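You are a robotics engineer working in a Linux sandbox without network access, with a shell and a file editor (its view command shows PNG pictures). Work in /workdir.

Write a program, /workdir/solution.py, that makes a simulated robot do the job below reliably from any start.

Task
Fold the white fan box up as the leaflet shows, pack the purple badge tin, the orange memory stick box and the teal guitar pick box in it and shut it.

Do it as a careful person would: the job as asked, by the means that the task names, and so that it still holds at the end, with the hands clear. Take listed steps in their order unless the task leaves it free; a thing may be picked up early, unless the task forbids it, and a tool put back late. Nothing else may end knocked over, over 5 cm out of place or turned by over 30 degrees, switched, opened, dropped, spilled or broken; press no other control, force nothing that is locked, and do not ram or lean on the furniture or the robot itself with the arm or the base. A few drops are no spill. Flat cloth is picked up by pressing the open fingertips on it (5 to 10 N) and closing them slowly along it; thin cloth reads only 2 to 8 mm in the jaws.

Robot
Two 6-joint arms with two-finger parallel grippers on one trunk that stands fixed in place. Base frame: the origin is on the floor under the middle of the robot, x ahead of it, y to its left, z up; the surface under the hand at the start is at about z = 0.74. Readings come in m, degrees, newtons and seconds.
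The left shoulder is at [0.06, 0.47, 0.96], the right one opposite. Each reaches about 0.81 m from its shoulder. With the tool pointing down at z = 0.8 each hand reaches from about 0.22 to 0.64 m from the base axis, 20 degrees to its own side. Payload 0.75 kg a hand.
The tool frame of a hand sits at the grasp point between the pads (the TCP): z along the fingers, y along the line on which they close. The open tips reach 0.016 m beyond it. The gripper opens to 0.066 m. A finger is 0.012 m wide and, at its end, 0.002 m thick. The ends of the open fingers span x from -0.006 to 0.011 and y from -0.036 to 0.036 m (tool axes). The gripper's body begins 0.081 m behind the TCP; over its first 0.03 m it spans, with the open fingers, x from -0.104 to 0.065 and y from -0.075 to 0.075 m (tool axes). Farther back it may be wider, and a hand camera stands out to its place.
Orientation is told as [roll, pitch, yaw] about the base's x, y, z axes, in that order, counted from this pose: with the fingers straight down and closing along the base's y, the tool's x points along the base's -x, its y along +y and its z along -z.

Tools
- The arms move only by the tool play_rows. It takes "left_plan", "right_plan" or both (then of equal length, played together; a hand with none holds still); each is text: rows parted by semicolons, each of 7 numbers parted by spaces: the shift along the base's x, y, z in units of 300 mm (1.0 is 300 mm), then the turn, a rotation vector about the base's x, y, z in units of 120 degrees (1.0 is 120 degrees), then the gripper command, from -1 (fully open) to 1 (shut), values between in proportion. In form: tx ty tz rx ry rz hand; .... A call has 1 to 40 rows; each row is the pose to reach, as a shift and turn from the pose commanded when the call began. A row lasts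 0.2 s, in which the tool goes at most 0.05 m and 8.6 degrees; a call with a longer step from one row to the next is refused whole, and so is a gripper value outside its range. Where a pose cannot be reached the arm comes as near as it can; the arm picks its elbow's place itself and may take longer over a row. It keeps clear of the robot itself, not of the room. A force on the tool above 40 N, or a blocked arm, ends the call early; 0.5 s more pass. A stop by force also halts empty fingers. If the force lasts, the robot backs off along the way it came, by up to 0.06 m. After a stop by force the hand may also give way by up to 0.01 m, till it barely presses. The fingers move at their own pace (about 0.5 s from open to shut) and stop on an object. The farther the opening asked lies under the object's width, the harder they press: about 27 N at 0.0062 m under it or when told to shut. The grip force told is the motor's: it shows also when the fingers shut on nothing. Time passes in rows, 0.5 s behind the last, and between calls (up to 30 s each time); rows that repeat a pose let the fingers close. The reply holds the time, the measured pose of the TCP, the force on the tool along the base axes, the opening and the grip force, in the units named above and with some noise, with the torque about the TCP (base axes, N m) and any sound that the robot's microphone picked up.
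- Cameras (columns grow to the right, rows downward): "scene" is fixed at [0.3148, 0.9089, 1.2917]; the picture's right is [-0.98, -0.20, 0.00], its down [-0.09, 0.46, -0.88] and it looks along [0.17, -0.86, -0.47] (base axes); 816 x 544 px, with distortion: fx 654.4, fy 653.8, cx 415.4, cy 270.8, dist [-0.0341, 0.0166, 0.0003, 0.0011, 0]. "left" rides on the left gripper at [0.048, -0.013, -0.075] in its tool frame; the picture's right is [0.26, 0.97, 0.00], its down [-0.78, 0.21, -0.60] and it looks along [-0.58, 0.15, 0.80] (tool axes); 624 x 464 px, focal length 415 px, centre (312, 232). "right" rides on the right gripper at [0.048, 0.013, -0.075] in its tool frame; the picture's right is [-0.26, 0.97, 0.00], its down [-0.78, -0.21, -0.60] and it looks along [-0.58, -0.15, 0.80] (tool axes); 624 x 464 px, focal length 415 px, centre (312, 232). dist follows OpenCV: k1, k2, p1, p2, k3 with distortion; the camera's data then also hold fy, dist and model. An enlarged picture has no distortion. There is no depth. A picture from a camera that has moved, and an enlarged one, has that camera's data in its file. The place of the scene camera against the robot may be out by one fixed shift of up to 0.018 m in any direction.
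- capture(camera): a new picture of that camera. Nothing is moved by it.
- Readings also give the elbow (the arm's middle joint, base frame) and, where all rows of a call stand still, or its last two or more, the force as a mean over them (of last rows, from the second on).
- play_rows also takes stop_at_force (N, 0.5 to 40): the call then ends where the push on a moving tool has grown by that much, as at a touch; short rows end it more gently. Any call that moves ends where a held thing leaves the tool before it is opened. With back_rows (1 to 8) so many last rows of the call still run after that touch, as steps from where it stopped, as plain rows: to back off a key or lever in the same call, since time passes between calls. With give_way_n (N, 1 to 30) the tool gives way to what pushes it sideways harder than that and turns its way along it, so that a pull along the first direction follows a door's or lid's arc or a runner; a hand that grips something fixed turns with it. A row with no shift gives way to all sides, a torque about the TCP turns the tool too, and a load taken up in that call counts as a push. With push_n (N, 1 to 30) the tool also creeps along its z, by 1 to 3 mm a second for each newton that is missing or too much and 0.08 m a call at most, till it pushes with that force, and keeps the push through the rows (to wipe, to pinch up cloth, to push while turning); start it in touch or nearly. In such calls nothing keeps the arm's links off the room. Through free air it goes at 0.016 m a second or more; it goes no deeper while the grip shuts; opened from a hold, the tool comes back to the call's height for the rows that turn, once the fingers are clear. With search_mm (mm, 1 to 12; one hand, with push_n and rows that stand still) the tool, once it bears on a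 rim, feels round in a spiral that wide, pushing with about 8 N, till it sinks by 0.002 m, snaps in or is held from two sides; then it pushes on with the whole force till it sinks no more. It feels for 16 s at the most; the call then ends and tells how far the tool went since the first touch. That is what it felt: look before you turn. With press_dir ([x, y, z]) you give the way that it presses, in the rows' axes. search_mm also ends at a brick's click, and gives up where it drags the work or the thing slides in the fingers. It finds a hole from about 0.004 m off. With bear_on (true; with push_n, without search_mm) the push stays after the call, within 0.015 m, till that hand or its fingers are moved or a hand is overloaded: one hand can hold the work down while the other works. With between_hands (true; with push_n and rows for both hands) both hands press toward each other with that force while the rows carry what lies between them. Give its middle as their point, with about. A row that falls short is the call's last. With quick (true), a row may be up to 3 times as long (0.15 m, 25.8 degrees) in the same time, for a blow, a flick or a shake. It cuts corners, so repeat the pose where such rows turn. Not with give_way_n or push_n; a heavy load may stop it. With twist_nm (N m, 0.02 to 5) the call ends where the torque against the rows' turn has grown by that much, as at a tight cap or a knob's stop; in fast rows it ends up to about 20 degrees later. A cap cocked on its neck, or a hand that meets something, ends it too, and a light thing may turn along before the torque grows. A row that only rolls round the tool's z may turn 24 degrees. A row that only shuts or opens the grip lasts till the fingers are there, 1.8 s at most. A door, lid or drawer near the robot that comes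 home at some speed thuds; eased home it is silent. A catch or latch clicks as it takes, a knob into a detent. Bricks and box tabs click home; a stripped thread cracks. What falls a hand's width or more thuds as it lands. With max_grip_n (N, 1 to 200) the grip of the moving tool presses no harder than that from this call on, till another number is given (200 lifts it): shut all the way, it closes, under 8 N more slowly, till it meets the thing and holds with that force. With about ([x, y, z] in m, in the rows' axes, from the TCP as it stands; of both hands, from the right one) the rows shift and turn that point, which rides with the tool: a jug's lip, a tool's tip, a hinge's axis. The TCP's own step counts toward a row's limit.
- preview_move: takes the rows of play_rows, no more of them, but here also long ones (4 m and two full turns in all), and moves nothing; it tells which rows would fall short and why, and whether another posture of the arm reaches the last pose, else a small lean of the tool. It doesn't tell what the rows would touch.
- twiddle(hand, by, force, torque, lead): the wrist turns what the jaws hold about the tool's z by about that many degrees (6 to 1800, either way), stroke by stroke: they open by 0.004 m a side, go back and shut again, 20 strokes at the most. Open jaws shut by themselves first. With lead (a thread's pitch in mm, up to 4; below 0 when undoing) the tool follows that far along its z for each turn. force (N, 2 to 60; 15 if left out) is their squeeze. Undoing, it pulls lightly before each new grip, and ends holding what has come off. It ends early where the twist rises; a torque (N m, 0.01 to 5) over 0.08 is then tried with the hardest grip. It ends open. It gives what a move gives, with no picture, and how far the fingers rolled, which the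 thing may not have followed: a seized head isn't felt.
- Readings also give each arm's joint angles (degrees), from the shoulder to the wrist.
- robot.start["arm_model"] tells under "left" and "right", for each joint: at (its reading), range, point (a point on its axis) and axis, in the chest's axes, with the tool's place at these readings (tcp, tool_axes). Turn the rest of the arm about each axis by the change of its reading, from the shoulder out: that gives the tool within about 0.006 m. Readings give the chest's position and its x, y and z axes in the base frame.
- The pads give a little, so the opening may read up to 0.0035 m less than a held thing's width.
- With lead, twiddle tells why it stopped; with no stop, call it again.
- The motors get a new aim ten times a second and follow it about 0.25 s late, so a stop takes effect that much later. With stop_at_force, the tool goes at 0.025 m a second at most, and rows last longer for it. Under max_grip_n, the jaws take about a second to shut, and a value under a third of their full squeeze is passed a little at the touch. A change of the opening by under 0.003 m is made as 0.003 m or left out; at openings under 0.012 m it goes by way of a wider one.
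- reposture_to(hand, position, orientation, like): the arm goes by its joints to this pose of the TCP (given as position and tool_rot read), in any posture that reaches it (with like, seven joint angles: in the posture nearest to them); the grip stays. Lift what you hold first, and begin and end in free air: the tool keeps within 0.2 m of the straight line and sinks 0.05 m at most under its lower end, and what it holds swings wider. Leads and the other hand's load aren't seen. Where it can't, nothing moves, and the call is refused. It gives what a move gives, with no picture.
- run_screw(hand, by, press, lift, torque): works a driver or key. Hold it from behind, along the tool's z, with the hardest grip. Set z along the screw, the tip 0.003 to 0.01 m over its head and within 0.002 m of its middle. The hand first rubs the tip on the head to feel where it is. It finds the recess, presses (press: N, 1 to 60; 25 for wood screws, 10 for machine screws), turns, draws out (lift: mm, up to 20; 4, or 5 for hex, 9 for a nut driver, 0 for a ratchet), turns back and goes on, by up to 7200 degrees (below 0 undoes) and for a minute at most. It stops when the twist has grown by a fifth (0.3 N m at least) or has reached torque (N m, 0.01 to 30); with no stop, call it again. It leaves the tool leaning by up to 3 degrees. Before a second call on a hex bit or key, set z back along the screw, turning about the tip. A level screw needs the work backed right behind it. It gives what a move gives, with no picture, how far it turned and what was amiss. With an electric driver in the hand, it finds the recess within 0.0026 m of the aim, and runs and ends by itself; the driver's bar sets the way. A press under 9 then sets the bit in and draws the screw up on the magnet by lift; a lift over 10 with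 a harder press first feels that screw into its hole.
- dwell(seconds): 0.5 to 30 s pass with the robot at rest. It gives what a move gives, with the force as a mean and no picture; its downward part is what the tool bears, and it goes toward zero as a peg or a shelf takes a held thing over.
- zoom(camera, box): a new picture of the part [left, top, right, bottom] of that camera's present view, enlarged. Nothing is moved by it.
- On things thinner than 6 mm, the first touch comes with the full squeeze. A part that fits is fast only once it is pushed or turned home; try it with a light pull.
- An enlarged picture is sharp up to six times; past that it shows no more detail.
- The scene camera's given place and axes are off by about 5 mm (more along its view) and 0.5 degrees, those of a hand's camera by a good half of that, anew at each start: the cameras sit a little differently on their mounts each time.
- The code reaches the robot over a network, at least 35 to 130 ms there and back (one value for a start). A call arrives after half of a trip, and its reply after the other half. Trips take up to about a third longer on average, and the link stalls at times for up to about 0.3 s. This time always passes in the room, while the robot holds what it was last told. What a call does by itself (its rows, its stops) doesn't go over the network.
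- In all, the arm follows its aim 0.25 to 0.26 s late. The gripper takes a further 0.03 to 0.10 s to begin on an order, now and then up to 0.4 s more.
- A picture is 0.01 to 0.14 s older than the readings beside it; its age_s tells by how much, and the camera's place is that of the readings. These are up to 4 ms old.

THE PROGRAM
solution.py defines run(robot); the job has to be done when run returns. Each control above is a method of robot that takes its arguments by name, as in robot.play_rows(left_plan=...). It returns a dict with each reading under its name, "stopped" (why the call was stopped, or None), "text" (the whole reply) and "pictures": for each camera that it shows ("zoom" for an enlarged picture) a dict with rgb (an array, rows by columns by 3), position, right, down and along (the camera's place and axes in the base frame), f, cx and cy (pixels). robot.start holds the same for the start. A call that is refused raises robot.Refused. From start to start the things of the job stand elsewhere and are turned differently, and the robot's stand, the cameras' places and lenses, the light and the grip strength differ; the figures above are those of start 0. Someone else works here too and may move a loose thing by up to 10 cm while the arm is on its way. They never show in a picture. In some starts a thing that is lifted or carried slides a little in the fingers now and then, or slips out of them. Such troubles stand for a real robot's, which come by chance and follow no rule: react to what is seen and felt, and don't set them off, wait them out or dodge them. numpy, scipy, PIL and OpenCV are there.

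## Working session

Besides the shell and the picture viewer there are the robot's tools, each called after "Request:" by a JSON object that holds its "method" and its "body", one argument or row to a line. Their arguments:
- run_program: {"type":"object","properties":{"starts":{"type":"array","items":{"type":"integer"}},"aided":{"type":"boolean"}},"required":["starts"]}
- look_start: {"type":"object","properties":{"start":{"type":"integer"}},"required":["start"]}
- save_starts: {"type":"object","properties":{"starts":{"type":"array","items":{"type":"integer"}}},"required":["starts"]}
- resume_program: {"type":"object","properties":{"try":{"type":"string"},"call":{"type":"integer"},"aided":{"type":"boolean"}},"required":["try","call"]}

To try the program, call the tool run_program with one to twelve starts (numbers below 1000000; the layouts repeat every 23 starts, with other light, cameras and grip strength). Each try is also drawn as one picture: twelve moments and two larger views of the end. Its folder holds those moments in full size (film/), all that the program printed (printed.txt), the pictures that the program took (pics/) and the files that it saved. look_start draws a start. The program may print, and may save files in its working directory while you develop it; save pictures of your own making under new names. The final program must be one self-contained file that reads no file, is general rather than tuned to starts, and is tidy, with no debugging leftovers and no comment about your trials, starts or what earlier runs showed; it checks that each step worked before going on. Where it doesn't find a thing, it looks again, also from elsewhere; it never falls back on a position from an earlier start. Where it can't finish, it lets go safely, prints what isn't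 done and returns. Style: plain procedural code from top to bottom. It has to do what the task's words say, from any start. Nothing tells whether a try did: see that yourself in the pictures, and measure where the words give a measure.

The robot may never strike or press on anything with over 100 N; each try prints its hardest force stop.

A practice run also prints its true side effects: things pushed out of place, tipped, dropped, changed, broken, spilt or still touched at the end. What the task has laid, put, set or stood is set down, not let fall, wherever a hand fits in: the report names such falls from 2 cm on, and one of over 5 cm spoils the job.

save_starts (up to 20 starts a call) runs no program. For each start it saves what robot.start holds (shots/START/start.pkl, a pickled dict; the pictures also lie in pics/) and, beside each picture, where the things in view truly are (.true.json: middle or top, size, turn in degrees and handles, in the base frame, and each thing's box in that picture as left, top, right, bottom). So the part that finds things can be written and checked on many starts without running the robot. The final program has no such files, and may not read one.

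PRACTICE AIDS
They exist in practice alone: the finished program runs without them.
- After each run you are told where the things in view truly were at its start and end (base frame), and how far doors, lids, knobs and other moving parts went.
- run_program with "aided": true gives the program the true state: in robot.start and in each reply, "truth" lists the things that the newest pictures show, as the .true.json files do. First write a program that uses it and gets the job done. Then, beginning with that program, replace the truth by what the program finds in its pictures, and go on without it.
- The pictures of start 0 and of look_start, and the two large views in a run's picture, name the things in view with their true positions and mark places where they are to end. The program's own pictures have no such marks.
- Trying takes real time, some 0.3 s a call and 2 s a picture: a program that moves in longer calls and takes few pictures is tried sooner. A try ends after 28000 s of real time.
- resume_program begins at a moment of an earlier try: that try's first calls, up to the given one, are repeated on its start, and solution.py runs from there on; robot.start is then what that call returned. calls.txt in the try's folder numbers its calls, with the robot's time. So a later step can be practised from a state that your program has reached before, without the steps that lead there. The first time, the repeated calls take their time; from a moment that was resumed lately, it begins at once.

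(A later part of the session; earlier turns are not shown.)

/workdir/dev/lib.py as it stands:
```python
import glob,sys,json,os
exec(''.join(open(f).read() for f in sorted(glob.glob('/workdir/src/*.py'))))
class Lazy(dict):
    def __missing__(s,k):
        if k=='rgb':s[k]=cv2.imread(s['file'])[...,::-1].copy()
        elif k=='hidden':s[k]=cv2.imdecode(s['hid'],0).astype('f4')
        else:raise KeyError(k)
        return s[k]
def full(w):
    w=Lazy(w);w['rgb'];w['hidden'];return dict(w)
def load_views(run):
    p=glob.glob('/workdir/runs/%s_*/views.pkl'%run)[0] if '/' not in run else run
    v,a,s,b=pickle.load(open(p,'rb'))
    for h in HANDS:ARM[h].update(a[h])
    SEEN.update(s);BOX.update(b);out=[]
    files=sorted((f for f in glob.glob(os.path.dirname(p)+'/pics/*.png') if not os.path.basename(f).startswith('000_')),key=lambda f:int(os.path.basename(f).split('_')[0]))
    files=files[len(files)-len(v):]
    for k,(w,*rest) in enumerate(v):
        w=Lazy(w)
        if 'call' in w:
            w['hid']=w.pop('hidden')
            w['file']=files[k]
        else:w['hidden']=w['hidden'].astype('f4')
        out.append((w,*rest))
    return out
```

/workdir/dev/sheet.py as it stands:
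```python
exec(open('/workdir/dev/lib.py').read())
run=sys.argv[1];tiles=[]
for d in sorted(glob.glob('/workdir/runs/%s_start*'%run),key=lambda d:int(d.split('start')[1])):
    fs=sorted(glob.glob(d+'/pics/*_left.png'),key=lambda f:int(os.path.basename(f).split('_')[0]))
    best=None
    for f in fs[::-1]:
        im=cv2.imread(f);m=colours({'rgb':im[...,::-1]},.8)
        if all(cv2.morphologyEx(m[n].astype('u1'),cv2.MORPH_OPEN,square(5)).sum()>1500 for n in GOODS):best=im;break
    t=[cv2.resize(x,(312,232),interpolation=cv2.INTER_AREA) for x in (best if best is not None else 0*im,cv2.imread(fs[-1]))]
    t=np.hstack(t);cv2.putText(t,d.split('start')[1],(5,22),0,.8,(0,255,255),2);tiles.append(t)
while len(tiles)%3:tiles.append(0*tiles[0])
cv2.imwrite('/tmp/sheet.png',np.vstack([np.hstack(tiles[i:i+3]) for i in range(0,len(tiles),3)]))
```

Request:
{"method": "run_program", "body": {
  "starts": [118,120,123,125,126,127,128,130,131,132,133,134]
}}

```text
start 118: the program ran to its end; ended at 1240 s after 757 calls; force stops 7, the hardest at 54 N; side effects: none; picture: runs/137_start118/film.png
truly, at the start (base frame, m): white fan box middle [0.421, 0.29, 0.741], turned -91.0 degrees; purple badge tin middle [0.438, -0.018, 0.758], turned -167.0 degrees; white fan box inside top [0.422, 0.29, 0.743], turned -91.0 degrees; orange memory stick box middle [0.42, -0.096, 0.757], turned 174.0 degrees; teal guitar pick box middle [0.437, -0.174, 0.757], turned -170.0 degrees; white fan box right side middle [0.419, 0.18, 0.741], turned to 0.0 degrees (shut 90.0, open 0.0); white fan box back wall middle [0.512, 0.288, 0.741], turned to -0.0 degrees (shut 90.0, open 0.0); white fan box right back ear middle [0.51, 0.179, 0.741], turned to 0.0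 degrees (shut 90.0, open 0.0); white fan box front wall middle [0.329, 0.291, 0.741], turned to -0.0 degrees (shut 90.0, open 0.0); white fan box right front ear middle [0.324, 0.182, 0.741], turned to -0.0 degrees (shut 90.0, open 0.0); white fan box wall top middle [0.303, 0.292, 0.741], turned to -0.0 degrees (shut 90.0, open 0.0); white fan box left side middle [0.423, 0.399, 0.741], turned to 0.0 degrees (shut 90.0, open 0.0); white fan box left back ear middle [0.514, 0.397, 0.741], turned to 0.0 degrees (shut 90.0, open 0.0); white fan box inner wall middle [0.277, 0.292, 0.741], turned to 0.0 degrees (shut 90.0, open 0.0); white fan box lid middle [0.599, 0.286, 0.741], turned to 0.0 degrees (shut 90.0, open 0.0); white fan box right lid wing middle [0.6, 0.187, 0.741], turned to 0.0 degrees (shut 90.0, open 0.0)
truly, at the end (base frame, m): white fan box middle [0.388, 0.184, 0.741], turned -18.0 degrees; white fan box inside top [0.388, 0.186, 0.743], turned -18.0 degrees; white fan box left back ear middle [0.35, 0.266, 0.764], turned to 89.3 degrees (shut 90.0, open 0.0); white fan box left lid wing middle [0.312, 0.214, 0.77], turned to 92.3 degrees (shut 90.0, open 0.0); white fan box left side middle [0.305, 0.211, 0.764], turned to 89.2 degrees (shut 90.0, open 0.0); white fan box back wall middle [0.409, 0.251, 0.764], turned to 87.2 degrees (shut 90.0, open 0.0); white fan box lid middle [0.39, 0.191, 0.786], turned to 92.9 degrees (shut 90.0, open 0.0); white fan box wall top middle [0.367, 0.121, 0.787], turned to 87.5 degrees (shut 90.0, open 0.0); white fan box left front ear middle [0.312, 0.14, 0.764], turned to 89.6 degrees (shut 90.0, open 0.0); white fan box lid flap middle [0.37, 0.129, 0.768], turned to 86.3 degrees (shut 90.0, open 0.0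); white fan box inner wall middle [0.368, 0.125, 0.765], turned to 91.9 degrees (shut 90.0, open 0.0); white fan box front wall middle [0.366, 0.118, 0.764], turned to 89.4 degrees (shut 90.0, open 0.0); white fan box right lid wing middle [0.468, 0.163, 0.77], turned to 87.6 degrees (shut 90.0, open 0.0); white fan box right side middle [0.47, 0.157, 0.764], turned to 89.2 degrees (shut 90.0, open 0.0)
truly, parts that move: white fan box right side turns from 90 (shut) to 0 (open) degrees: 0 at the start, 0 to 150.3 on the way, 89.2 at the end; white fan box back wall turns from 90 (shut) to 0 (open) degrees: -0 at the start, -0.7 to 90.6 on the way, 87.2 at the end; white fan box right back ear turns from 90 (shut) to 0 (open) degrees: 0 at the start, -31.6 to 155.8 on the way, 89.3 at the end; white fan box front wall turns from 90 (shut) to 0 (open) degrees: -0 at the start, -0.1 to 91.3 on the way, 89.4 at the end; white fan box right front ear turns from 90 (shut) to 0 (open) degrees: -0 at the start, -31.3 to 158.3 on the way, 89.6 at the end; white fan box wall top turns from 90 (shut) to 0 (open) degrees: -0 at the start, -0 to 89.3 on the way, 87.5 at the end; white fan box left side turns from 90 (shut) to 0 (open) degrees: 0 at the start, 0 to 150.2 on the way, 89.2 at the end; white fan box left back ear turns from 90 (shut) to 0 (open) degrees: 0 at the start, -31.6 to 155.6 on the way, 89.3 at the end
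The box is folded, packed and shut.

start 120: the program ran to its end; ended at 1326 s after 771 calls; force stops 5, the hardest at 47 N; side effects: none; picture: runs/137_start120/film.png
truly, at the start (base frame, m): white fan box middle [0.364, 0.195, 0.741], turned -108.0 degrees; purple badge tin middle [0.443, -0.205, 0.758], turned 75.0 degrees; white fan box inside top [0.366, 0.194, 0.743], turned -108.0 degrees; orange memory stick box middle [0.382, -0.152, 0.757], turned 56.0 degrees; teal guitar pick box middle [0.306, -0.13, 0.757], turned 72.0 degrees; white fan box back wall middle [0.452, 0.167, 0.741], turned to -0.0 degrees (shut 90.0, open 0.0); white fan box right side middle [0.331, 0.091, 0.741], turned to 0.0 degrees (shut 90.0, open 0.0); white fan box right back ear middle [0.418, 0.063, 0.741], turned to 0.0 degrees (shut 90.0, open 0.0); white fan box front wall middle [0.277, 0.223, 0.741], turned to -0.0 degrees (shut 90.0, open 0.0); white fan box left side middle [0.398, 0.299, 0.741], turned to 0.0 degrees (shut 90.0, open 0.0); white fan box wall top middle [0.252, 0.231, 0.741], turned to -0.0 degrees (shut 90.0, open 0.0); white fan box left back ear middle [0.485, 0.271, 0.741], turned to 0.0 degrees (shut 90.0, open 0.0); white fan box right front ear middle [0.241, 0.12, 0.741], turned to -0.0 degrees (shut 90.0, open 0.0); white fan box lid middle [0.534, 0.14, 0.741], turned to 0.0 degrees (shut 90.0, open 0.0); white fan box inner wall middle [0.228, 0.238, 0.741], turned to 0.0 degrees (shut 90.0, open 0.0); white fan box left front ear middle [0.308, 0.327, 0.741], turned to -0.0 degrees (shut 90.0, open 0.0)
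truly, at the end (base frame, m): white fan box middle [0.387, 0.19, 0.741], turned -17.0 degrees; white fan box inside top [0.388, 0.192, 0.743], turned -17.0 degrees; white fan box left lid wing middle [0.311, 0.218, 0.769], turned to 92.7 degrees (shut 90.0, open 0.0); white fan box left side middle [0.305, 0.216, 0.764], turned to 89.2 degrees (shut 90.0, open 0.0); white fan box lid middle [0.39, 0.197, 0.786], turned to 93.1 degrees (shut 90.0, open 0.0); white fan box back wall middle [0.408, 0.257, 0.764], turned to 87.2 degrees (shut 90.0, open 0.0); white fan box wall top middle [0.368, 0.127, 0.787], turned to 88.0 degrees (shut 90.0, open 0.0); white fan box lid flap middle [0.37, 0.135, 0.768], turned to 85.6 degrees (shut 90.0, open 0.0); white fan box inner wall middle [0.369, 0.13, 0.765], turned to 91.9 degrees (shut 90.0, open 0.0); white fan box front wall middle [0.367, 0.124, 0.764], turned to 89.4 degrees (shut 90.0, open 0.0); white fan box right lid wing middle [0.466, 0.17, 0.769], turned to 94.6 degrees (shut 90.0, open 0.0); white fan box right side middle [0.47, 0.164, 0.764], turned to 89.2 degrees (shut 90.0, open 0.0)
truly, parts that move: white fan box back wall turns from 90 (shut) to 0 (open) degrees: -0 at the start, -1 to 90.6 on the way, 87.2 at the end; white fan box right side turns from 90 (shut) to 0 (open) degrees: 0 at the start, 0 to 150.1 on the way, 89.2 at the end; white fan box right back ear turns from 90 (shut) to 0 (open) degrees: 0 at the start, -30.8 to 155.6 on the way, 89.4 at the end; white fan box front wall turns from 90 (shut) to 0 (open) degrees: -0 at the start, -0.1 to 92.5 on the way, 89.4 at the end; white fan box left side turns from 90 (shut) to 0 (open) degrees: 0 at the start, 0 to 149.9 on the way, 89.2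 at the end; white fan box wall top turns from 90 (shut) to 0 (open) degrees: -0 at the start, -0 to 89.4 on the way, 88 at the end; white fan box left back ear turns from 90 (shut) to 0 (open) degrees: 0 at the start, -30.7 to 154.8 on the way, 89.4 at the end; white fan box right front ear turns from 90 (shut) to 0 (open) degrees: -0 at the start, -30.5 to 157 on the way, 89.6 at the end
The box is folded, packed and shut.

start 123: the program ran to its end; ended at 1408 s after 782 calls; force stops 2, the hardest at 43 N; side effects: none; picture: runs/137_start123/film.png
truly, at the start (base frame, m): white fan box middle [0.441, 0.144, 0.741], turned -16.0 degrees; purple badge tin middle [0.394, -0.254, 0.758], turned 22.0 degrees; white fan box inside top [0.442, 0.146, 0.743], turned -16.0 degrees; orange memory stick box middle [0.4, -0.174, 0.757], turned 3.0 degrees; teal guitar pick box middle [0.372, -0.1, 0.757], turned 19.0 degrees; white fan box left side middle [0.336, 0.174, 0.741], turned to 0.0 degrees (shut 90.0, open 0.0); white fan box left front ear middle [0.31, 0.083, 0.741], turned to -0.0 degrees (shut 90.0, open 0.0); white fan box front wall middle [0.416, 0.056, 0.741], turned to -0.0 degrees (shut 90.0, open 0.0); white fan box left back ear middle [0.362, 0.262, 0.741], turned to 0.0 degrees (shut 90.0, open 0.0); white fan box wall top middle [0.409, 0.031, 0.741], turned to -0.0 degrees (shut 90.0, open 0.0); white fan box inner wall middle [0.402, 0.006, 0.741], turned to 0.0 degrees (shut 90.0, open 0.0); white fan box back wall middle [0.467, 0.232, 0.741], turned to -0.0 degrees (shut 90.0, open 0.0); brown goods board middle [0.39, -0.176, 0.744], turned 10.0 degrees; white fan box right side middle [0.546, 0.114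, 0.741], turned to 0.0 degrees (shut 90.0, open 0.0); white fan box left lid wing middle [0.396, 0.345, 0.741], turned to 0.0 degrees (shut 90.0, open 0.0); white fan box right front ear middle [0.52, 0.023, 0.741], turned to -0.0 degrees (shut 90.0, open 0.0)
truly, at the end (base frame, m): white fan box middle [0.388, 0.169, 0.741], turned -17.0 degrees; white fan box inside top [0.388, 0.171, 0.743], turned -17.0 degrees; white fan box left lid wing middle [0.311, 0.197, 0.769], turned to 90.6 degrees (shut 90.0, open 0.0); white fan box left side middle [0.305, 0.194, 0.764], turned to 89.2 degrees (shut 90.0, open 0.0); white fan box back wall middle [0.408, 0.236, 0.764], turned to 87.2 degrees (shut 90.0, open 0.0); white fan box lid middle [0.39, 0.176, 0.786], turned to 93.2 degrees (shut 90.0, open 0.0); white fan box right back ear middle [0.466, 0.214, 0.764], turned to 89.4 degrees (shut 90.0, open 0.0); white fan box wall top middle [0.369, 0.106, 0.787], turned to 87.8 degrees (shut 90.0, open 0.0); white fan box lid flap middle [0.371, 0.113, 0.767], turned to 84.8 degrees (shut 90.0, open 0.0); white fan box inner wall middle [0.37, 0.109, 0.765], turned to 92.8 degrees (shut 90.0, open 0.0); white fan box right lid wing middle [0.468, 0.149, 0.769], turned to 90.1 degrees (shut 90.0, open 0.0); white fan box front wall middle [0.368, 0.103, 0.764], turned to 89.4 degrees (shut 90.0, open 0.0); white fan box right side middle [0.471, 0.144, 0.764], turned to 89.2 degrees (shut 90.0, open 0.0)
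truly, parts that move: white fan box left side turns from 90 (shut) to 0 (open) degrees: 0 at the start, 0 to 150.1 on the way, 89.2 at the end; white fan box left front ear turns from 90 (shut) to 0 (open) degrees: -0 at the start, -31.1 to 157.2 on the way, 89.6 at the end; white fan box front wall turns from 90 (shut) to 0 (open) degrees: -0 at the start, -0.1 to 91 on the way, 89.4 at the end; white fan box left back ear turns from 90 (shut) to 0 (open) degrees: 0 at the start, -31.5 to 155.6 on the way, 89.4 at the end; white fan box wall top turns from 90 (shut) to 0 (open) degrees: -0 at the start, -0 to 88.9 on the way, 87.8 at the end; white fan box inner wall turns from 90 (shut) to 0 (open) degrees: 0 at the start, 0 to 119.9 on the way, 92.8 at the end; white fan box back wall turns from 90 (shut) to 0 (open) degrees: -0 at the start, -0.8 to 90.6 on the way, 87.2 at the end; white fan box right side turns from 90 (shut) to 0 (open) degrees: 0 at the start, 0 to 151.1 on the way, 89.2 at the end
The box is folded, packed and shut.

start 125: the program ran to its end; ended at 1259 s after 694 calls; force stops 1, the hardest at 40 N; side effects: none; picture: runs/137_start125/film.png
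truly, at the start (base frame, m): white fan box middle [0.458, 0.287, 0.741], turned -47.0 degrees; purple badge tin middle [0.396, 0.032, 0.758], turned -160.0 degrees; white fan box inside top [0.459, 0.289, 0.743], turned -47.0 degrees; orange memory stick box middle [0.387, -0.048, 0.757], turned -179.0 degrees; teal guitar pick box middle [0.413, -0.123, 0.757], turned -163.0 degrees; white fan box left side middle [0.384, 0.368, 0.741], turned to 0.0 degrees (shut 90.0, open 0.0); white fan box left front ear middle [0.315, 0.303, 0.741], turned to -0.0 degrees (shut 90.0, open 0.0); white fan box front wall middle [0.39, 0.225, 0.741], turned to -0.0 degrees (shut 90.0, open 0.0); white fan box left back ear middle [0.451, 0.429, 0.741], turned to 0.0 degrees (shut 90.0, open 0.0); white fan box wall top middle [0.371, 0.208, 0.741], turned to -0.0 degrees (shut 90.0, open 0.0); white fan box back wall middle [0.525, 0.35, 0.741], turned to -0.0 degrees (shut 90.0, open 0.0); white fan box inner wall middle [0.353, 0.19, 0.741], turned to 0.0 degrees (shut 90.0, open 0.0); white fan box right side middle [0.532, 0.207, 0.741], turned to 0.0 degrees (shut 90.0, open 0.0); brown goods board middle [0.397, -0.046, 0.744], turned -172.0 degrees; white fan box right front ear middle [0.463, 0.143, 0.741], turned to -0.0 degrees (shut 90.0, open 0.0); white fan box left lid wing middle [0.524, 0.483, 0.741], turned to 0.0 degrees (shut 90.0, open 0.0)
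truly, at the end (base frame, m): white fan box middle [0.394, 0.187, 0.741], turned -19.0 degrees; white fan box inside top [0.394, 0.188, 0.743], turned -19.0 degrees; white fan box left lid wing middle [0.318, 0.218, 0.768], turned to 91.5 degrees (shut 90.0, open 0.0); white fan box left side middle [0.312, 0.215, 0.764], turned to 89.5 degrees (shut 90.0, open 0.0); white fan box lid middle [0.396, 0.194, 0.785], turned to 93.8 degrees (shut 90.0, open 0.0); white fan box back wall middle [0.417, 0.253, 0.764], turned to 87.2 degrees (shut 90.0, open 0.0); white fan box left front ear middle [0.317, 0.144, 0.764], turned to 89.6 degrees (shut 90.0, open 0.0); white fan box wall top middle [0.372, 0.124, 0.787], turned to 87.8 degrees (shut 90.0, open 0.0); white fan box lid flap middle [0.375, 0.132, 0.766], turned to 84.2 degrees (shut 90.0, open 0.0); white fan box inner wall middle [0.373, 0.128, 0.765], turned to 92.7 degrees (shut 90.0, open 0.0); white fan box front wall middle [0.371, 0.121, 0.764], turned to 89.4 degrees (shut 90.0, open 0.0); white fan box right lid wing middle [0.473, 0.164, 0.768], turned to 90.4 degrees (shut 90.0, open 0.0); white fan box right side middle [0.476, 0.158, 0.764], turned to 89.5 degrees (shut 90.0, open 0.0)
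truly, parts that move: white fan box left side turns from 90 (shut) to 0 (open) degrees: 0 at the start, 0 to 149.8 on the way, 89.5 at the end; white fan box left front ear turns from 90 (shut) to 0 (open) degrees: -0 at the start, -29.6 to 155.6 on the way, 89.6 at the end; white fan box front wall turns from 90 (shut) to 0 (open) degrees: -0 at the start, -0.1 to 90.6 on the way, 89.4 at the end; white fan box left back ear turns from 90 (shut) to 0 (open) degrees: 0 at the start, -29.9 to 154.3 on the way, 89.4 at the end; white fan box wall top turns from 90 (shut) to 0 (open) degrees: -0 at the start, -0 to 89.2 on the way, 87.8 at the end; white fan box back wall turns from 90 (shut) to 0 (open) degrees: -0 at the start, -1.2 to 90.6 on the way, 87.2 at the end; white fan box inner wall turns from 90 (shut) to 0 (open) degrees: 0 at the start, 0 to 118.4 on the way, 92.7 at the end; white fan box right side turns from 90 (shut) to 0 (open) degrees: 0 at the start, 0 to 149.4 on the way, 89.5 at the end
The box is folded, packed and shut.

start 126: the program ran to its end; ended at 1201 s after 691 calls; force stops 2, the hardest at 40 N; side effects: none; picture: runs/137_start126/film.png
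truly, at the start (base frame, m): white fan box middle [0.334, 0.275, 0.741], turned -112.0 degrees; purple badge tin middle [0.45, -0.057, 0.758], turned 131.0 degrees; white fan box inside top [0.335, 0.274, 0.743], turned -112.0 degrees; orange memory stick box middle [0.372, -0.077, 0.757], turned 112.0 degrees; teal guitar pick box middle [0.311, -0.128, 0.757], turned 128.0 degrees; brown goods board middle [0.377, -0.086, 0.744], turned 119.0 degrees; white fan box back wall middle [0.418, 0.24, 0.741], turned to -0.0 degrees (shut 90.0, open 0.0); white fan box right side middle [0.292, 0.174, 0.741], turned to 0.0 degrees (shut 90.0, open 0.0); white fan box front wall middle [0.249, 0.31, 0.741], turned to -0.0 degrees (shut 90.0, open 0.0); white fan box right back ear middle [0.377, 0.139, 0.741], turned to 0.0 degrees (shut 90.0, open 0.0); white fan box wall top middle [0.225, 0.319, 0.741], turned to -0.0 degrees (shut 90.0, open 0.0); white fan box left side middle [0.375, 0.376, 0.741], turned to 0.0 degrees (shut 90.0, open 0.0); white fan box right front ear middle [0.205, 0.21, 0.741], turned to -0.0 degrees (shut 90.0, open 0.0); white fan box inner wall middle [0.201, 0.329, 0.741], turned to -0.0 degrees (shut 90.0, open 0.0); white fan box left back ear middle [0.459, 0.341, 0.741], turned to 0.0 degrees (shut 90.0, open 0.0); white fan box left front ear middle [0.288, 0.411, 0.741], turned to -0.0 degrees (shut 90.0, open 0.0)
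truly, at the end (base frame, m): white fan box middle [0.388, 0.193, 0.741], turned -18.0 degrees; white fan box inside top [0.389, 0.195, 0.743], turned -18.0 degrees; white fan box left lid wing middle [0.312, 0.222, 0.769], turned to 90.5 degrees (shut 90.0, open 0.0); white fan box left side middle [0.306, 0.22, 0.764], turned to 89.2 degrees (shut 90.0, open 0.0); white fan box lid middle [0.391, 0.2, 0.786], turned to 93.0 degrees (shut 90.0, open 0.0); white fan box back wall middle [0.41, 0.26, 0.764], turned to 87.2 degrees (shut 90.0, open 0.0); white fan box wall top middle [0.368, 0.13, 0.787], turned to 88.5 degrees (shut 90.0, open 0.0); white fan box left front ear middle [0.313, 0.148, 0.764], turned to 89.6 degrees (shut 90.0, open 0.0); white fan box lid flap middle [0.371, 0.138, 0.768], turned to 85.0 degrees (shut 90.0, open 0.0); white fan box inner wall middle [0.369, 0.133, 0.765], turned to 92.1 degrees (shut 90.0, open 0.0); white fan box front wall middle [0.367, 0.127, 0.764], turned to 89.4 degrees (shut 90.0, open 0.0); white fan box right lid wing middle [0.467, 0.172, 0.769], turned to 92.9 degrees (shut 90.0, open 0.0); white fan box right side middle [0.471, 0.167, 0.764], turned to 89.2 degrees (shut 90.0, open 0.0)
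truly, parts that move: white fan box back wall turns from 90 (shut) to 0 (open) degrees: -0 at the start, -1.4 to 90.6 on the way, 87.2 at the end; white fan box right side turns from 90 (shut) to 0 (open) degrees: 0 at the start, 0 to 150.2 on the way, 89.2 at the end; white fan box front wall turns from 90 (shut) to 0 (open) degrees: -0 at the start, -0.1 to 91 on the way, 89.4 at the end; white fan box right back ear turns from 90 (shut) to 0 (open) degrees: 0 at the start, -31.3 to 156.1 on the way, 89.3 at the end; white fan box wall top turns from 90 (shut) to 0 (open) degrees: -0 at the start, -0 to 89.4 on the way, 88.5 at the end; white fan box left side turns from 90 (shut) to 0 (open) degrees: 0 at the start, 0 to 149.8 on the way, 89.2 at the end; white fan box right front ear turns from 90 (shut) to 0 (open) degrees: -0 at the start, -31 to 160.1 on the way, 89.6 at the end; white fan box inner wall turns from 90 (shut) to 0 (open) degrees: -0 at the start, -0.1 to 118.8 on the way, 92.1 at the end
The box is folded, packed and shut.

start 127: the program ran to its end; ended at 1271 s after 707 calls; force stops 2, the hardest at 40 N; side effects: none; picture: runs/137_start127/film.png
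truly, at the start (base frame, m): white fan box middle [0.391, 0.304, 0.741], turned -29.0 degrees; purple badge tin middle [0.296, -0.05, 0.758], turned -87.0 degrees; white fan box inside top [0.392, 0.305, 0.743], turned -29.0 degrees; orange memory stick box middle [0.37, -0.082, 0.757], turned -106.0 degrees; teal guitar pick box middle [0.449, -0.08, 0.757], turned -90.0 degrees; white fan box back wall middle [0.435, 0.384, 0.741], turned to -0.0 degrees (shut 90.0, open 0.0); white fan box right back ear middle [0.53, 0.332, 0.741], turned to 0.0 degrees (shut 90.0, open 0.0); white fan box right side middle [0.487, 0.251, 0.741], turned to 0.0 degrees (shut 90.0, open 0.0); white fan box lid middle [0.476, 0.46, 0.741], turned to 0.0 degrees (shut 90.0, open 0.0); white fan box right lid wing middle [0.564, 0.415, 0.741], turned to 0.0 degrees (shut 90.0, open 0.0); white fan box left back ear middle [0.339, 0.436, 0.741], turned to 0.0 degrees (shut 90.0, open 0.0); white fan box left side middle [0.295, 0.356, 0.741], turned to 0.0 degrees (shut 90.0, open 0.0); white fan box front wall middle [0.347, 0.223, 0.741], turned to -0.0 degrees (shut 90.0, open 0.0); white fan box right front ear middle [0.441, 0.169, 0.741], turned to -0.0 degrees (shut 90.0, open 0.0); white fan box left lid wing middle [0.391, 0.51, 0.741], turned to 0.0 degrees (shut 90.0, open 0.0); white fan box wall top middle [0.334, 0.2, 0.741], turned to -0.0 degrees (shut 90.0, open 0.0)
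truly, at the end (base frame, m): white fan box middle [0.378, 0.18, 0.741], turned -20.0 degrees; white fan box inside top [0.378, 0.182, 0.743], turned -20.0 degrees; white fan box left back ear middle [0.343, 0.263, 0.764], turned to 89.4 degrees (shut 90.0, open 0.0); white fan box left lid wing middle [0.303, 0.212, 0.769], turned to 93.9 degrees (shut 90.0, open 0.0); white fan box left side middle [0.296, 0.21, 0.764], turned to 89.2 degrees (shut 90.0, open 0.0); white fan box back wall middle [0.402, 0.246, 0.764], turned to 87.2 degrees (shut 90.0, open 0.0); white fan box lid middle [0.38, 0.187, 0.786], turned to 93.1 degrees (shut 90.0, open 0.0); white fan box right back ear middle [0.458, 0.221, 0.764], turned to 89.4 degrees (shut 90.0, open 0.0); white fan box wall top middle [0.355, 0.118, 0.787], turned to 88.0 degrees (shut 90.0, open 0.0); white fan box lid flap middle [0.358, 0.126, 0.768], turned to 85.0 degrees (shut 90.0, open 0.0); white fan box inner wall middle [0.356, 0.121, 0.765], turned to 92.4 degrees (shut 90.0, open 0.0); white fan box front wall middle [0.354, 0.115, 0.764], turned to 89.4 degrees (shut 90.0, open 0.0); white fan box right lid wing middle [0.455, 0.157, 0.769], turned to 93.1 degrees (shut 90.0, open 0.0); white fan box right side middle [0.459, 0.151, 0.764], turned to 89.2 degrees (shut 90.0, open 0.0)
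truly, parts that move: white fan box back wall turns from 90 (shut) to 0 (open) degrees: -0 at the start, -1 to 90.6 on the way, 87.2 at the end; white fan box right back ear turns from 90 (shut) to 0 (open) degrees: 0 at the start, -32.1 to 156.1 on the way, 89.4 at the end; white fan box right side turns from 90 (shut) to 0 (open) degrees: 0 at the start, 0 to 150.3 on the way, 89.2 at the end; white fan box lid turns from 90 (shut) to 0 (open) degrees: 0 at the start, -0.2 to 93.1 on the way, 93.1 at the end; white fan box right lid wing turns from 90 (shut) to 0 (open) degrees: 0 at the start, 0 to 166.3 on the way, 93.1 at the end; white fan box left back ear turns from 90 (shut) to 0 (open) degrees: 0 at the start, -31.7 to 154.4 on the way, 89.4 at the end; white fan box left side turns from 90 (shut) to 0 (open) degrees: 0 at the start, 0 to 149.2 on the way, 89.2 at the end; white fan box front wall turns from 90 (shut) to 0 (open) degrees: -0 at the start, -0.1 to 90.9 on the way, 89.4 at the end
The box is folded, packed and shut.

start 128: the program ran to its end; ended at 1243 s after 707 calls; force stops 0; side effects: none; picture: runs/137_start128/film.png
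truly, at the start (base frame, m): white fan box middle [0.411, 0.211, 0.741], turned -89.0 degrees; purple badge tin middle [0.391, -0.155, 0.758], turned 15.0 degrees; white fan box inside top [0.413, 0.211, 0.743], turned -89.0 degrees; orange memory stick box middle [0.407, -0.077, 0.757], turned -4.0 degrees; teal guitar pick box middle [0.388, 0.001, 0.757], turned 12.0 degrees; white fan box right front ear middle [0.32, 0.1, 0.741], turned to -0.0 degrees (shut 90.0, open 0.0); white fan box front wall middle [0.32, 0.209, 0.741], turned to -0.0 degrees (shut 90.0, open 0.0); white fan box wall top middle [0.294, 0.208, 0.741], turned to -0.0 degrees (shut 90.0, open 0.0); white fan box inner wall middle [0.268, 0.207, 0.741], turned to 0.0 degrees (shut 90.0, open 0.0); white fan box right side middle [0.414, 0.102, 0.741], turned to 0.0 degrees (shut 90.0, open 0.0); brown goods board middle [0.397, -0.077, 0.744], turned 3.0 degrees; white fan box left front ear middle [0.315, 0.318, 0.741], turned to -0.0 degrees (shut 90.0, open 0.0); white fan box right back ear middle [0.505, 0.104, 0.741], turned to 0.0 degrees (shut 90.0, open 0.0); white fan box back wall middle [0.503, 0.213, 0.741], turned to -0.0 degrees (shut 90.0, open 0.0); white fan box left side middle [0.409, 0.32, 0.741], turned to 0.0 degrees (shut 90.0, open 0.0); white fan box left back ear middle [0.5, 0.322, 0.741], turned to 0.0 degrees (shut 90.0, open 0.0)
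truly, at the end (base frame, m): white fan box middle [0.386, 0.187, 0.741], turned -18.0 degrees; white fan box inside top [0.386, 0.188, 0.743], turned -18.0 degrees; white fan box left lid wing middle [0.309, 0.215, 0.769], turned to 92.6 degrees (shut 90.0, open 0.0); white fan box left side middle [0.303, 0.213, 0.764], turned to 89.2 degrees (shut 90.0, open 0.0); white fan box lid middle [0.388, 0.193, 0.786], turned to 92.9 degrees (shut 90.0, open 0.0); white fan box back wall middle [0.407, 0.253, 0.764], turned to 87.2 degrees (shut 90.0, open 0.0); white fan box wall top middle [0.366, 0.124, 0.787], turned to 88.4 degrees (shut 90.0, open 0.0); white fan box left front ear middle [0.31, 0.141, 0.764], turned to 89.6 degrees (shut 90.0, open 0.0); white fan box lid flap middle [0.368, 0.131, 0.768], turned to 85.1 degrees (shut 90.0, open 0.0); white fan box inner wall middle [0.367, 0.127, 0.765], turned to 92.1 degrees (shut 90.0, open 0.0); white fan box front wall middle [0.365, 0.12, 0.764], turned to 89.4 degrees (shut 90.0, open 0.0); white fan box right lid wing middle [0.464, 0.166, 0.769], turned to 93.2 degrees (shut 90.0, open 0.0); white fan box right side middle [0.468, 0.16, 0.764], turned to 89.2 degrees (shut 90.0, open 0.0)
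truly, parts that move: white fan box right front ear turns from 90 (shut) to 0 (open) degrees: -0 at the start, -30.7 to 158.6 on the way, 89.6 at the end; white fan box front wall turns from 90 (shut) to 0 (open) degrees: -0 at the start, -0.1 to 91.1 on the way, 89.4 at the end; white fan box wall top turns from 90 (shut) to 0 (open) degrees: -0 at the start, -0 to 89.5 on the way, 88.4 at the end; white fan box inner wall turns from 90 (shut) to 0 (open) degrees: 0 at the start, 0 to 119.9 on the way, 92.1 at the end; white fan box right side turns from 90 (shut) to 0 (open) degrees: 0 at the start, 0 to 150 on the way, 89.2 at the end; white fan box left front ear turns from 90 (shut) to 0 (open) degrees: -0 at the start, -26.7 to 155.3 on the way, 89.6 at the end; white fan box right back ear turns from 90 (shut) to 0 (open) degrees: 0 at the start, -31 to 156.5 on the way, 89.3 at the end; white fan box back wall turns from 90 (shut) to 0 (open) degrees: -0 at the start, -0.6 to 90.6 on the way, 87.2 at the end
The box is folded, packed and shut.

start 130: the program ran to its end; ended at 1291 s after 759 calls; force stops 3, the hardest at 47 N; side effects: none; picture: runs/137_start130/film.png
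truly, at the start (base frame, m): white fan box middle [0.526, 0.223, 0.741], turned -5.0 degrees; purple badge tin middle [0.422, -0.064, 0.758], turned -166.0 degrees; white fan box inside top [0.526, 0.225, 0.743], turned -5.0 degrees; orange memory stick box middle [0.405, -0.143, 0.757], turned 175.0 degrees; teal guitar pick box middle [0.423, -0.22, 0.757], turned -169.0 degrees; white fan box left side middle [0.417, 0.232, 0.741], turned to 0.0 degrees (shut 90.0, open 0.0); brown goods board middle [0.415, -0.142, 0.744], turned -178.0 degrees; white fan box left front ear middle [0.409, 0.138, 0.741], turned to -0.0 degrees (shut 90.0, open 0.0); white fan box left back ear middle [0.424, 0.323, 0.741], turned to 0.0 degrees (shut 90.0, open 0.0); white fan box front wall middle [0.518, 0.132, 0.741], turned to -0.0 degrees (shut 90.0, open 0.0); white fan box wall top middle [0.516, 0.106, 0.741], turned to -0.0 degrees (shut 90.0, open 0.0); white fan box inner wall middle [0.514, 0.081, 0.741], turned to 0.0 degrees (shut 90.0, open 0.0); white fan box back wall middle [0.533, 0.315, 0.741], turned to -0.0 degrees (shut 90.0, open 0.0); white fan box left lid wing middle [0.442, 0.412, 0.741], turned to 0.0 degrees (shut 90.0, open 0.0); white fan box right side middle [0.634, 0.214, 0.741], turned to 0.0 degrees (shut 90.0, open 0.0); white fan box right front ear middle [0.627, 0.12, 0.741], turned to -0.0 degrees (shut 90.0, open 0.0)
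truly, at the end (base frame, m): white fan box middle [0.393, 0.185, 0.741], turned -18.0 degrees; white fan box inside top [0.394, 0.186, 0.743], turned -18.0 degrees; white fan box left back ear middle [0.356, 0.267, 0.764], turned to 89.3 degrees (shut 90.0, open 0.0); white fan box left lid wing middle [0.317, 0.215, 0.769], turned to 92.4 degrees (shut 90.0, open 0.0); white fan box left side middle [0.311, 0.212, 0.764], turned to 89.2 degrees (shut 90.0, open 0.0); white fan box lid middle [0.395, 0.191, 0.786], turned to 93.0 degrees (shut 90.0, open 0.0); white fan box back wall middle [0.415, 0.251, 0.764], turned to 87.2 degrees (shut 90.0, open 0.0); white fan box left front ear middle [0.317, 0.141, 0.764], turned to 89.6 degrees (shut 90.0, open 0.0); white fan box wall top middle [0.372, 0.122, 0.787], turned to 87.3 degrees (shut 90.0, open 0.0); white fan box lid flap middle [0.375, 0.13, 0.768], turned to 85.8 degrees (shut 90.0, open 0.0); white fan box inner wall middle [0.373, 0.125, 0.765], turned to 92.5 degrees (shut 90.0, open 0.0); white fan box front wall middle [0.371, 0.119, 0.764], turned to 89.4 degrees (shut 90.0, open 0.0); white fan box right lid wing middle [0.473, 0.163, 0.769], turned to 88.4 degrees (shut 90.0, open 0.0); white fan box right side middle [0.475, 0.157, 0.764], turned to 89.2 degrees (shut 90.0, open 0.0)
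truly, parts that move: white fan box left side turns from 90 (shut) to 0 (open) degrees: 0 at the start, 0 to 150 on the way, 89.2 at the end; white fan box left front ear turns from 90 (shut) to 0 (open) degrees: -0 at the start, -30.2 to 154 on the way, 89.6 at the end; white fan box left back ear turns from 90 (shut) to 0 (open) degrees: 0 at the start, -30.4 to 155.1 on the way, 89.3 at the end; white fan box front wall turns from 90 (shut) to 0 (open) degrees: -0 at the start, -0.1 to 91.2 on the way, 89.4 at the end; white fan box wall top turns from 90 (shut) to 0 (open) degrees: -0 at the start, -0 to 89.9 on the way, 87.3 at the end; white fan box inner wall turns from 90 (shut) to 0 (open) degrees: 0 at the start, -0.1 to 118.8 on the way, 92.5 at the end; white fan box back wall turns from 90 (shut) to 0 (open) degrees: -0 at the start, -0.6 to 90.6 on the way, 87.2 at the end; white fan box left lid wing turns from 90 (shut) to 0 (open) degrees: 0 at the start, 0 to 164.7 on the way, 92.4 at the end
The box is folded, packed and shut.

start 131: the program ran to its end; ended at 1149 s after 673 calls; force stops 4, the hardest at 46 N; side effects: none; picture: runs/137_start131/film.png
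truly, at the start (base frame, m): white fan box middle [0.381, 0.279, 0.741], turned -87.0 degrees; purple badge tin middle [0.368, -0.126, 0.758], turned 33.0 degrees; white fan box inside top [0.382, 0.279, 0.743], turned -87.0 degrees; orange memory stick box middle [0.358, -0.046, 0.757], turned 14.0 degrees; teal guitar pick box middle [0.316, 0.021, 0.757], turned 30.0 degrees; brown goods board middle [0.349, -0.05, 0.744], turned 21.0 degrees; white fan box left back ear middle [0.465, 0.394, 0.741], turned to 0.0 degrees (shut 90.0, open 0.0); white fan box left side middle [0.374, 0.388, 0.741], turned to 0.0 degrees (shut 90.0, open 0.0); white fan box back wall middle [0.472, 0.285, 0.741], turned to -0.0 degrees (shut 90.0, open 0.0); white fan box left lid wing middle [0.555, 0.389, 0.741], turned to 0.0 degrees (shut 90.0, open 0.0); white fan box lid middle [0.558, 0.29, 0.741], turned to 0.0 degrees (shut 90.0, open 0.0); white fan box right front ear middle [0.293, 0.165, 0.741], turned to -0.0 degrees (shut 90.0, open 0.0); white fan box right side middle [0.387, 0.17, 0.741], turned to 0.0 degrees (shut 90.0, open 0.0); white fan box left front ear middle [0.28, 0.382, 0.741], turned to -0.0 degrees (shut 90.0, open 0.0); white fan box front wall middle [0.289, 0.274, 0.741], turned to -0.0 degrees (shut 90.0, open 0.0); white fan box right back ear middle [0.478, 0.176, 0.741], turned to 0.0 degrees (shut 90.0, open 0.0)
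truly, at the end (base frame, m): white fan box middle [0.384, 0.192, 0.741], turned -18.0 degrees; white fan box inside top [0.385, 0.193, 0.743], turned -18.0 degrees; white fan box left back ear middle [0.346, 0.273, 0.764], turned to 89.3 degrees (shut 90.0, open 0.0); white fan box left lid wing middle [0.308, 0.221, 0.769], turned to 93.6 degrees (shut 90.0, open 0.0); white fan box left side middle [0.302, 0.219, 0.764], turned to 89.2 degrees (shut 90.0, open 0.0); white fan box lid middle [0.386, 0.198, 0.786], turned to 93.0 degrees (shut 90.0, open 0.0); white fan box back wall middle [0.406, 0.258, 0.764], turned to 87.2 degrees (shut 90.0, open 0.0); white fan box left front ear middle [0.308, 0.147, 0.764], turned to 89.6 degrees (shut 90.0, open 0.0); white fan box wall top middle [0.364, 0.129, 0.787], turned to 88.9 degrees (shut 90.0, open 0.0); white fan box lid flap middle [0.366, 0.136, 0.768], turned to 85.0 degrees (shut 90.0, open 0.0); white fan box inner wall middle [0.365, 0.132, 0.764], turned to 91.7 degrees (shut 90.0, open 0.0); white fan box front wall middle [0.363, 0.126, 0.764], turned to 89.4 degrees (shut 90.0, open 0.0); white fan box right lid wing middle [0.462, 0.171, 0.769], turned to 93.4 degrees (shut 90.0, open 0.0); white fan box right side middle [0.467, 0.165, 0.764], turned to 89.2 degrees (shut 90.0, open 0.0)
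truly, parts that move: white fan box left back ear turns from 90 (shut) to 0 (open) degrees: 0 at the start, -33.1 to 155.1 on the way, 89.3 at the end; white fan box left side turns from 90 (shut) to 0 (open) degrees: 0 at the start, 0 to 150.5 on the way, 89.2 at the end; white fan box back wall turns from 90 (shut) to 0 (open) degrees: -0 at the start, -0.7 to 90.6 on the way, 87.2 at the end; white fan box left lid wing turns from 90 (shut) to 0 (open) degrees: 0 at the start, 0 to 169.1 on the way, 93.6 at the end; white fan box lid turns from 90 (shut) to 0 (open) degrees: 0 at the start, -0.1 to 93 on the way, 93 at the end; white fan box right front ear turns from 90 (shut) to 0 (open) degrees: -0 at the start, -36.4 to 157.9 on the way, 89.6 at the end; white fan box right side turns from 90 (shut) to 0 (open) degrees: 0 at the start, 0 to 151.4 on the way, 89.2 at the end; white fan box left front ear turns from 90 (shut) to 0 (open) degrees: -0 at the start, -32.7 to 157 on the way, 89.6 at the end
The box is folded, packed and shut.

start 132: the program ran to its end; ended at 1326 s after 766 calls; force stops 0; side effects: none; picture: runs/137_start132/film.png
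truly, at the start (base frame, m): white fan box middle [0.48, 0.101, 0.741], turned -13.0 degrees; purple badge tin middle [0.483, -0.277, 0.758], turned 77.0 degrees; white fan box inside top [0.48, 0.103, 0.743], turned -13.0 degrees; orange memory stick box middle [0.421, -0.226, 0.757], turned 58.0 degrees; teal guitar pick box middle [0.344, -0.206, 0.757], turned 74.0 degrees; white fan box left side middle [0.373, 0.125, 0.741], turned to 0.0 degrees (shut 90.0, open 0.0); white fan box left front ear middle [0.353, 0.033, 0.741], turned to -0.0 degrees (shut 90.0, open 0.0); white fan box left back ear middle [0.393, 0.214, 0.741], turned to 0.0 degrees (shut 90.0, open 0.0); white fan box front wall middle [0.46, 0.012, 0.741], turned to -0.0 degrees (shut 90.0, open 0.0); white fan box wall top middle [0.455, -0.014, 0.741], turned to -0.0 degrees (shut 90.0, open 0.0); white fan box inner wall middle [0.449, -0.038, 0.741], turned to 0.0 degrees (shut 90.0, open 0.0); white fan box back wall middle [0.5, 0.191, 0.741], turned to -0.0 degrees (shut 90.0, open 0.0); white fan box left lid wing middle [0.423, 0.3, 0.741], turned to 0.0 degrees (shut 90.0, open 0.0); brown goods board middle [0.417, -0.235, 0.744], turned 65.0 degrees; white fan box right side middle [0.587, 0.078, 0.741], turned to 0.0 degrees (shut 90.0, open 0.0); white fan box right front ear middle [0.566, -0.014, 0.741], turned to -0.0 degrees (shut 90.0, open 0.0)
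truly, at the end (base frame, m): white fan box middle [0.379, 0.183, 0.741], turned -20.0 degrees; white fan box inside top [0.38, 0.185, 0.743], turned -20.0 degrees; white fan box left lid wing middle [0.303, 0.215, 0.769], turned to 89.5 degrees (shut 90.0, open 0.0); white fan box left side middle [0.298, 0.212, 0.764], turned to 89.2 degrees (shut 90.0, open 0.0); white fan box lid middle [0.382, 0.19, 0.786], turned to 93.0 degrees (shut 90.0, open 0.0); white fan box back wall middle [0.403, 0.249, 0.764], turned to 87.2 degrees (shut 90.0, open 0.0); white fan box left front ear middle [0.302, 0.141, 0.764], turned to 89.6 degrees (shut 90.0, open 0.0); white fan box wall top middle [0.357, 0.121, 0.787], turned to 87.2 degrees (shut 90.0, open 0.0); white fan box lid flap middle [0.36, 0.129, 0.768], turned to 86.5 degrees (shut 90.0, open 0.0); white fan box inner wall middle [0.359, 0.125, 0.765], turned to 91.9 degrees (shut 90.0, open 0.0); white fan box front wall middle [0.356, 0.118, 0.764], turned to 89.3 degrees (shut 90.0, open 0.0); white fan box right lid wing middle [0.458, 0.16, 0.769], turned to 88.8 degrees (shut 90.0, open 0.0); white fan box right side middle [0.461, 0.154, 0.764], turned to 89.2 degrees (shut 90.0, open 0.0); brown goods board middle [0.417, -0.235, 0.744], turned 65.0 degrees
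truly, parts that move: white fan box left side turns from 90 (shut) to 0 (open) degrees: 0 at the start, 0 to 154.3 on the way, 89.2 at the end; white fan box left front ear turns from 90 (shut) to 0 (open) degrees: -0 at the start, -46.3 to 154.6 on the way, 89.6 at the end; white fan box left back ear turns from 90 (shut) to 0 (open) degrees: 0 at the start, -46.5 to 153.7 on the way, 89.3 at the end; white fan box front wall turns from 90 (shut) to 0 (open) degrees: -0 at the start, -0.2 to 90.8 on the way, 89.3 at the end; white fan box wall top turns from 90 (shut) to 0 (open) degrees: -0 at the start, -0 to 89.5 on the way, 87.2 at the end; white fan box inner wall turns from 90 (shut) to 0 (open) degrees: 0 at the start, 0 to 118.7 on the way, 91.9 at the end; white fan box back wall turns from 90 (shut) to 0 (open) degrees: -0 at the start, -0.8 to 90.6 on the way, 87.2 at the end; white fan box left lid wing turns from 90 (shut) to 0 (open) degrees: 0 at the start, 0 to 167.4 on the way, 89.5 at the end
The box is folded, packed and shut.

start 133: the program ran to its end; ended at 1214 s after 711 calls; force stops 1, the hardest at 40 N; side effects: none; picture: runs/137_start133/film.png
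truly, at the start (base frame, m): white fan box middle [0.434, 0.281, 0.741], turned -68.0 degrees; purple badge tin middle [0.448, -0.175, 0.758], turned 38.0 degrees; white fan box inside top [0.435, 0.282, 0.743], turned -68.0 degrees; orange memory stick box middle [0.433, -0.096, 0.757], turned 19.0 degrees; teal guitar pick box middle [0.385, -0.032, 0.757], turned 35.0 degrees; white fan box front wall middle [0.348, 0.247, 0.741], turned to -0.0 degrees (shut 90.0, open 0.0); white fan box wall top middle [0.324, 0.238, 0.741], turned to -0.0 degrees (shut 90.0, open 0.0); white fan box inner wall middle [0.301, 0.228, 0.741], turned to 0.0 degrees (shut 90.0, open 0.0); white fan box right front ear middle [0.386, 0.145, 0.741], turned to -0.0 degrees (shut 90.0, open 0.0); white fan box right side middle [0.474, 0.179, 0.741], turned to 0.0 degrees (shut 90.0, open 0.0); white fan box left front ear middle [0.306, 0.348, 0.741], turned to -0.0 degrees (shut 90.0, open 0.0); white fan box left side middle [0.394, 0.382, 0.741], turned to 0.0 degrees (shut 90.0, open 0.0); white fan box back wall middle [0.519, 0.315, 0.741], turned to -0.0 degrees (shut 90.0, open 0.0); white fan box right back ear middle [0.559, 0.213, 0.741], turned to 0.0 degrees (shut 90.0, open 0.0); brown goods board middle [0.424, -0.1, 0.744], turned 26.0 degrees; white fan box left back ear middle [0.479, 0.416, 0.741], turned to 0.0 degrees (shut 90.0, open 0.0)
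truly, at the end (base frame, m): white fan box middle [0.385, 0.187, 0.741], turned -18.0 degrees; white fan box inside top [0.385, 0.189, 0.743], turned -18.0 degrees; white fan box left lid wing middle [0.308, 0.216, 0.769], turned to 91.7 degrees (shut 90.0, open 0.0); white fan box left side middle [0.302, 0.214, 0.764], turned to 89.2 degrees (shut 90.0, open 0.0); white fan box lid middle [0.387, 0.194, 0.786], turned to 93.0 degrees (shut 90.0, open 0.0); white fan box back wall middle [0.406, 0.254, 0.764], turned to 87.2 degrees (shut 90.0, open 0.0); white fan box right back ear middle [0.463, 0.231, 0.764], turned to 89.4 degrees (shut 90.0, open 0.0); white fan box left front ear middle [0.309, 0.142, 0.764], turned to 89.6 degrees (shut 90.0, open 0.0); white fan box wall top middle [0.364, 0.124, 0.787], turned to 87.6 degrees (shut 90.0, open 0.0); white fan box lid flap middle [0.367, 0.132, 0.768], turned to 85.1 degrees (shut 90.0, open 0.0); white fan box inner wall middle [0.365, 0.127, 0.765], turned to 92.9 degrees (shut 90.0, open 0.0); white fan box front wall middle [0.363, 0.121, 0.764], turned to 89.4 degrees (shut 90.0, open 0.0); white fan box right lid wing middle [0.464, 0.166, 0.769], turned to 89.8 degrees (shut 90.0, open 0.0); white fan box right side middle [0.467, 0.16, 0.764], turned to 89.2 degrees (shut 90.0, open 0.0)
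truly, parts that move: white fan box front wall turns from 90 (shut) to 0 (open) degrees: -0 at the start, -0.1 to 91 on the way, 89.4 at the end; white fan box wall top turns from 90 (shut) to 0 (open) degrees: -0 at the start, -0 to 89 on the way, 87.6 at the end; white fan box inner wall turns from 90 (shut) to 0 (open) degrees: 0 at the start, 0 to 120.4 on the way, 92.9 at the end; white fan box right front ear turns from 90 (shut) to 0 (open) degrees: -0 at the start, -30.3 to 157.3 on the way, 89.6 at the end; white fan box right side turns from 90 (shut) to 0 (open) degrees: 0 at the start, 0 to 149.9 on the way, 89.2 at the end; white fan box left front ear turns from 90 (shut) to 0 (open) degrees: -0 at the start, -29.9 to 155.1 on the way, 89.6 at the end; white fan box left side turns from 90 (shut) to 0 (open) degrees: 0 at the start, 0 to 149.7 on the way, 89.2 at the end; white fan box back wall turns from 90 (shut) to 0 (open) degrees: -0 at the start, -1 to 90.6 on the way, 87.2 at the end
The box is folded, packed and shut.

start 134: the program ran to its end; ended at 1421 s after 814 calls; force stops 5, the hardest at 46 N; side effects: none; picture: runs/137_start134/film.png
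truly, at the start (base frame, m): white fan box middle [0.355, 0.094, 0.741], turned -80.0 degrees; purple badge tin middle [0.318, -0.175, 0.758], turned -101.0 degrees; white fan box inside top [0.357, 0.094, 0.743], turned -80.0 degrees; orange memory stick box middle [0.382, -0.223, 0.757], turned -120.0 degrees; teal guitar pick box middle [0.46, -0.239, 0.757], turned -104.0 degrees; white fan box front wall middle [0.265, 0.078, 0.741], turned to -0.0 degrees (shut 90.0, open 0.0); white fan box back wall middle [0.446, 0.109, 0.741], turned to -0.0 degrees (shut 90.0, open 0.0); white fan box left side middle [0.337, 0.201, 0.741], turned to 0.0 degrees (shut 90.0, open 0.0); white fan box wall top middle [0.239, 0.074, 0.741], turned to -0.0 degrees (shut 90.0, open 0.0); white fan box right side middle [0.373, -0.014, 0.741], turned to 0.0 degrees (shut 90.0, open 0.0); white fan box inner wall middle [0.214, 0.07, 0.741], turned to -0.0 degrees (shut 90.0, open 0.0); white fan box left front ear middle [0.244, 0.185, 0.741], turned to -0.0 degrees (shut 90.0, open 0.0); white fan box right front ear middle [0.28, -0.03, 0.741], turned to -0.0 degrees (shut 90.0, open 0.0); white fan box left back ear middle [0.427, 0.216, 0.741], turned to 0.0 degrees (shut 90.0, open 0.0); white fan box right back ear middle [0.463, 0.001, 0.741], turned to 0.0 degrees (shut 90.0, open 0.0); white fan box lid middle [0.531, 0.123, 0.741], turned to -0.0 degrees (shut 90.0, open 0.0)
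truly, at the end (base frame, m): white fan box middle [0.39, 0.186, 0.741], turned -20.0 degrees; white fan box inside top [0.391, 0.188, 0.743], turned -20.0 degrees; white fan box left back ear middle [0.355, 0.269, 0.764], turned to 89.3 degrees (shut 90.0, open 0.0); white fan box left lid wing middle [0.315, 0.218, 0.769], turned to 90.5 degrees (shut 90.0, open 0.0); white fan box left side middle [0.309, 0.216, 0.764], turned to 89.2 degrees (shut 90.0, open 0.0); white fan box lid middle [0.393, 0.193, 0.786], turned to 93.2 degrees (shut 90.0, open 0.0); white fan box back wall middle [0.414, 0.252, 0.764], turned to 87.2 degrees (shut 90.0, open 0.0); white fan box left front ear middle [0.313, 0.144, 0.764], turned to 89.6 degrees (shut 90.0, open 0.0); white fan box wall top middle [0.368, 0.124, 0.787], turned to 88.5 degrees (shut 90.0, open 0.0); white fan box lid flap middle [0.371, 0.132, 0.767], turned to 84.9 degrees (shut 90.0, open 0.0); white fan box inner wall middle [0.369, 0.127, 0.765], turned to 92.0 degrees (shut 90.0, open 0.0); white fan box front wall middle [0.367, 0.121, 0.764], turned to 89.4 degrees (shut 90.0, open 0.0); white fan box right lid wing middle [0.468, 0.163, 0.769], turned to 94.7 degrees (shut 90.0, open 0.0); white fan box right side middle [0.472, 0.157, 0.764], turned to 89.2 degrees (shut 90.0, open 0.0); brown goods board middle [0.386, -0.214, 0.744], turned -113.0 degrees
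truly, parts that move: white fan box front wall turns from 90 (shut) to 0 (open) degrees: -0 at the start, -1.9 to 91.3 on the way, 89.4 at the end; white fan box back wall turns from 90 (shut) to 0 (open) degrees: -0 at the start, -0.5 to 90.6 on the way, 87.2 at the end; white fan box left side turns from 90 (shut) to 0 (open) degrees: 0 at the start, 0 to 151.4 on the way, 89.2 at the end; white fan box wall top turns from 90 (shut) to 0 (open) degrees: -0 at the start, -0 to 89.7 on the way, 88.5 at the end; white fan box right side turns from 90 (shut) to 0 (open) degrees: 0 at the start, 0 to 150 on the way, 89.2 at the end; white fan box inner wall turns from 90 (shut) to 0 (open) degrees: -0 at the start, -0 to 125.3 on the way, 92 at the end; white fan box left front ear turns from 90 (shut) to 0 (open) degrees: -0 at the start, -36.1 to 156.2 on the way, 89.6 at the end; white fan box right front ear turns from 90 (shut) to 0 (open) degrees: -0 at the start, -30.9 to 157.1 on the way, 89.6 at the end
The box is folded, packed and shut.
```

```bash
cd /workdir; python3 dev/sheet.py 137; cmp solution.py dev/final_137.py && cmp solution.py runs/137_start118/solution.py && echo same; grep -nE 'DEV|pickle|open\(|truth|imwrite|start[0-9]' solution.py
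```

```text
same
```

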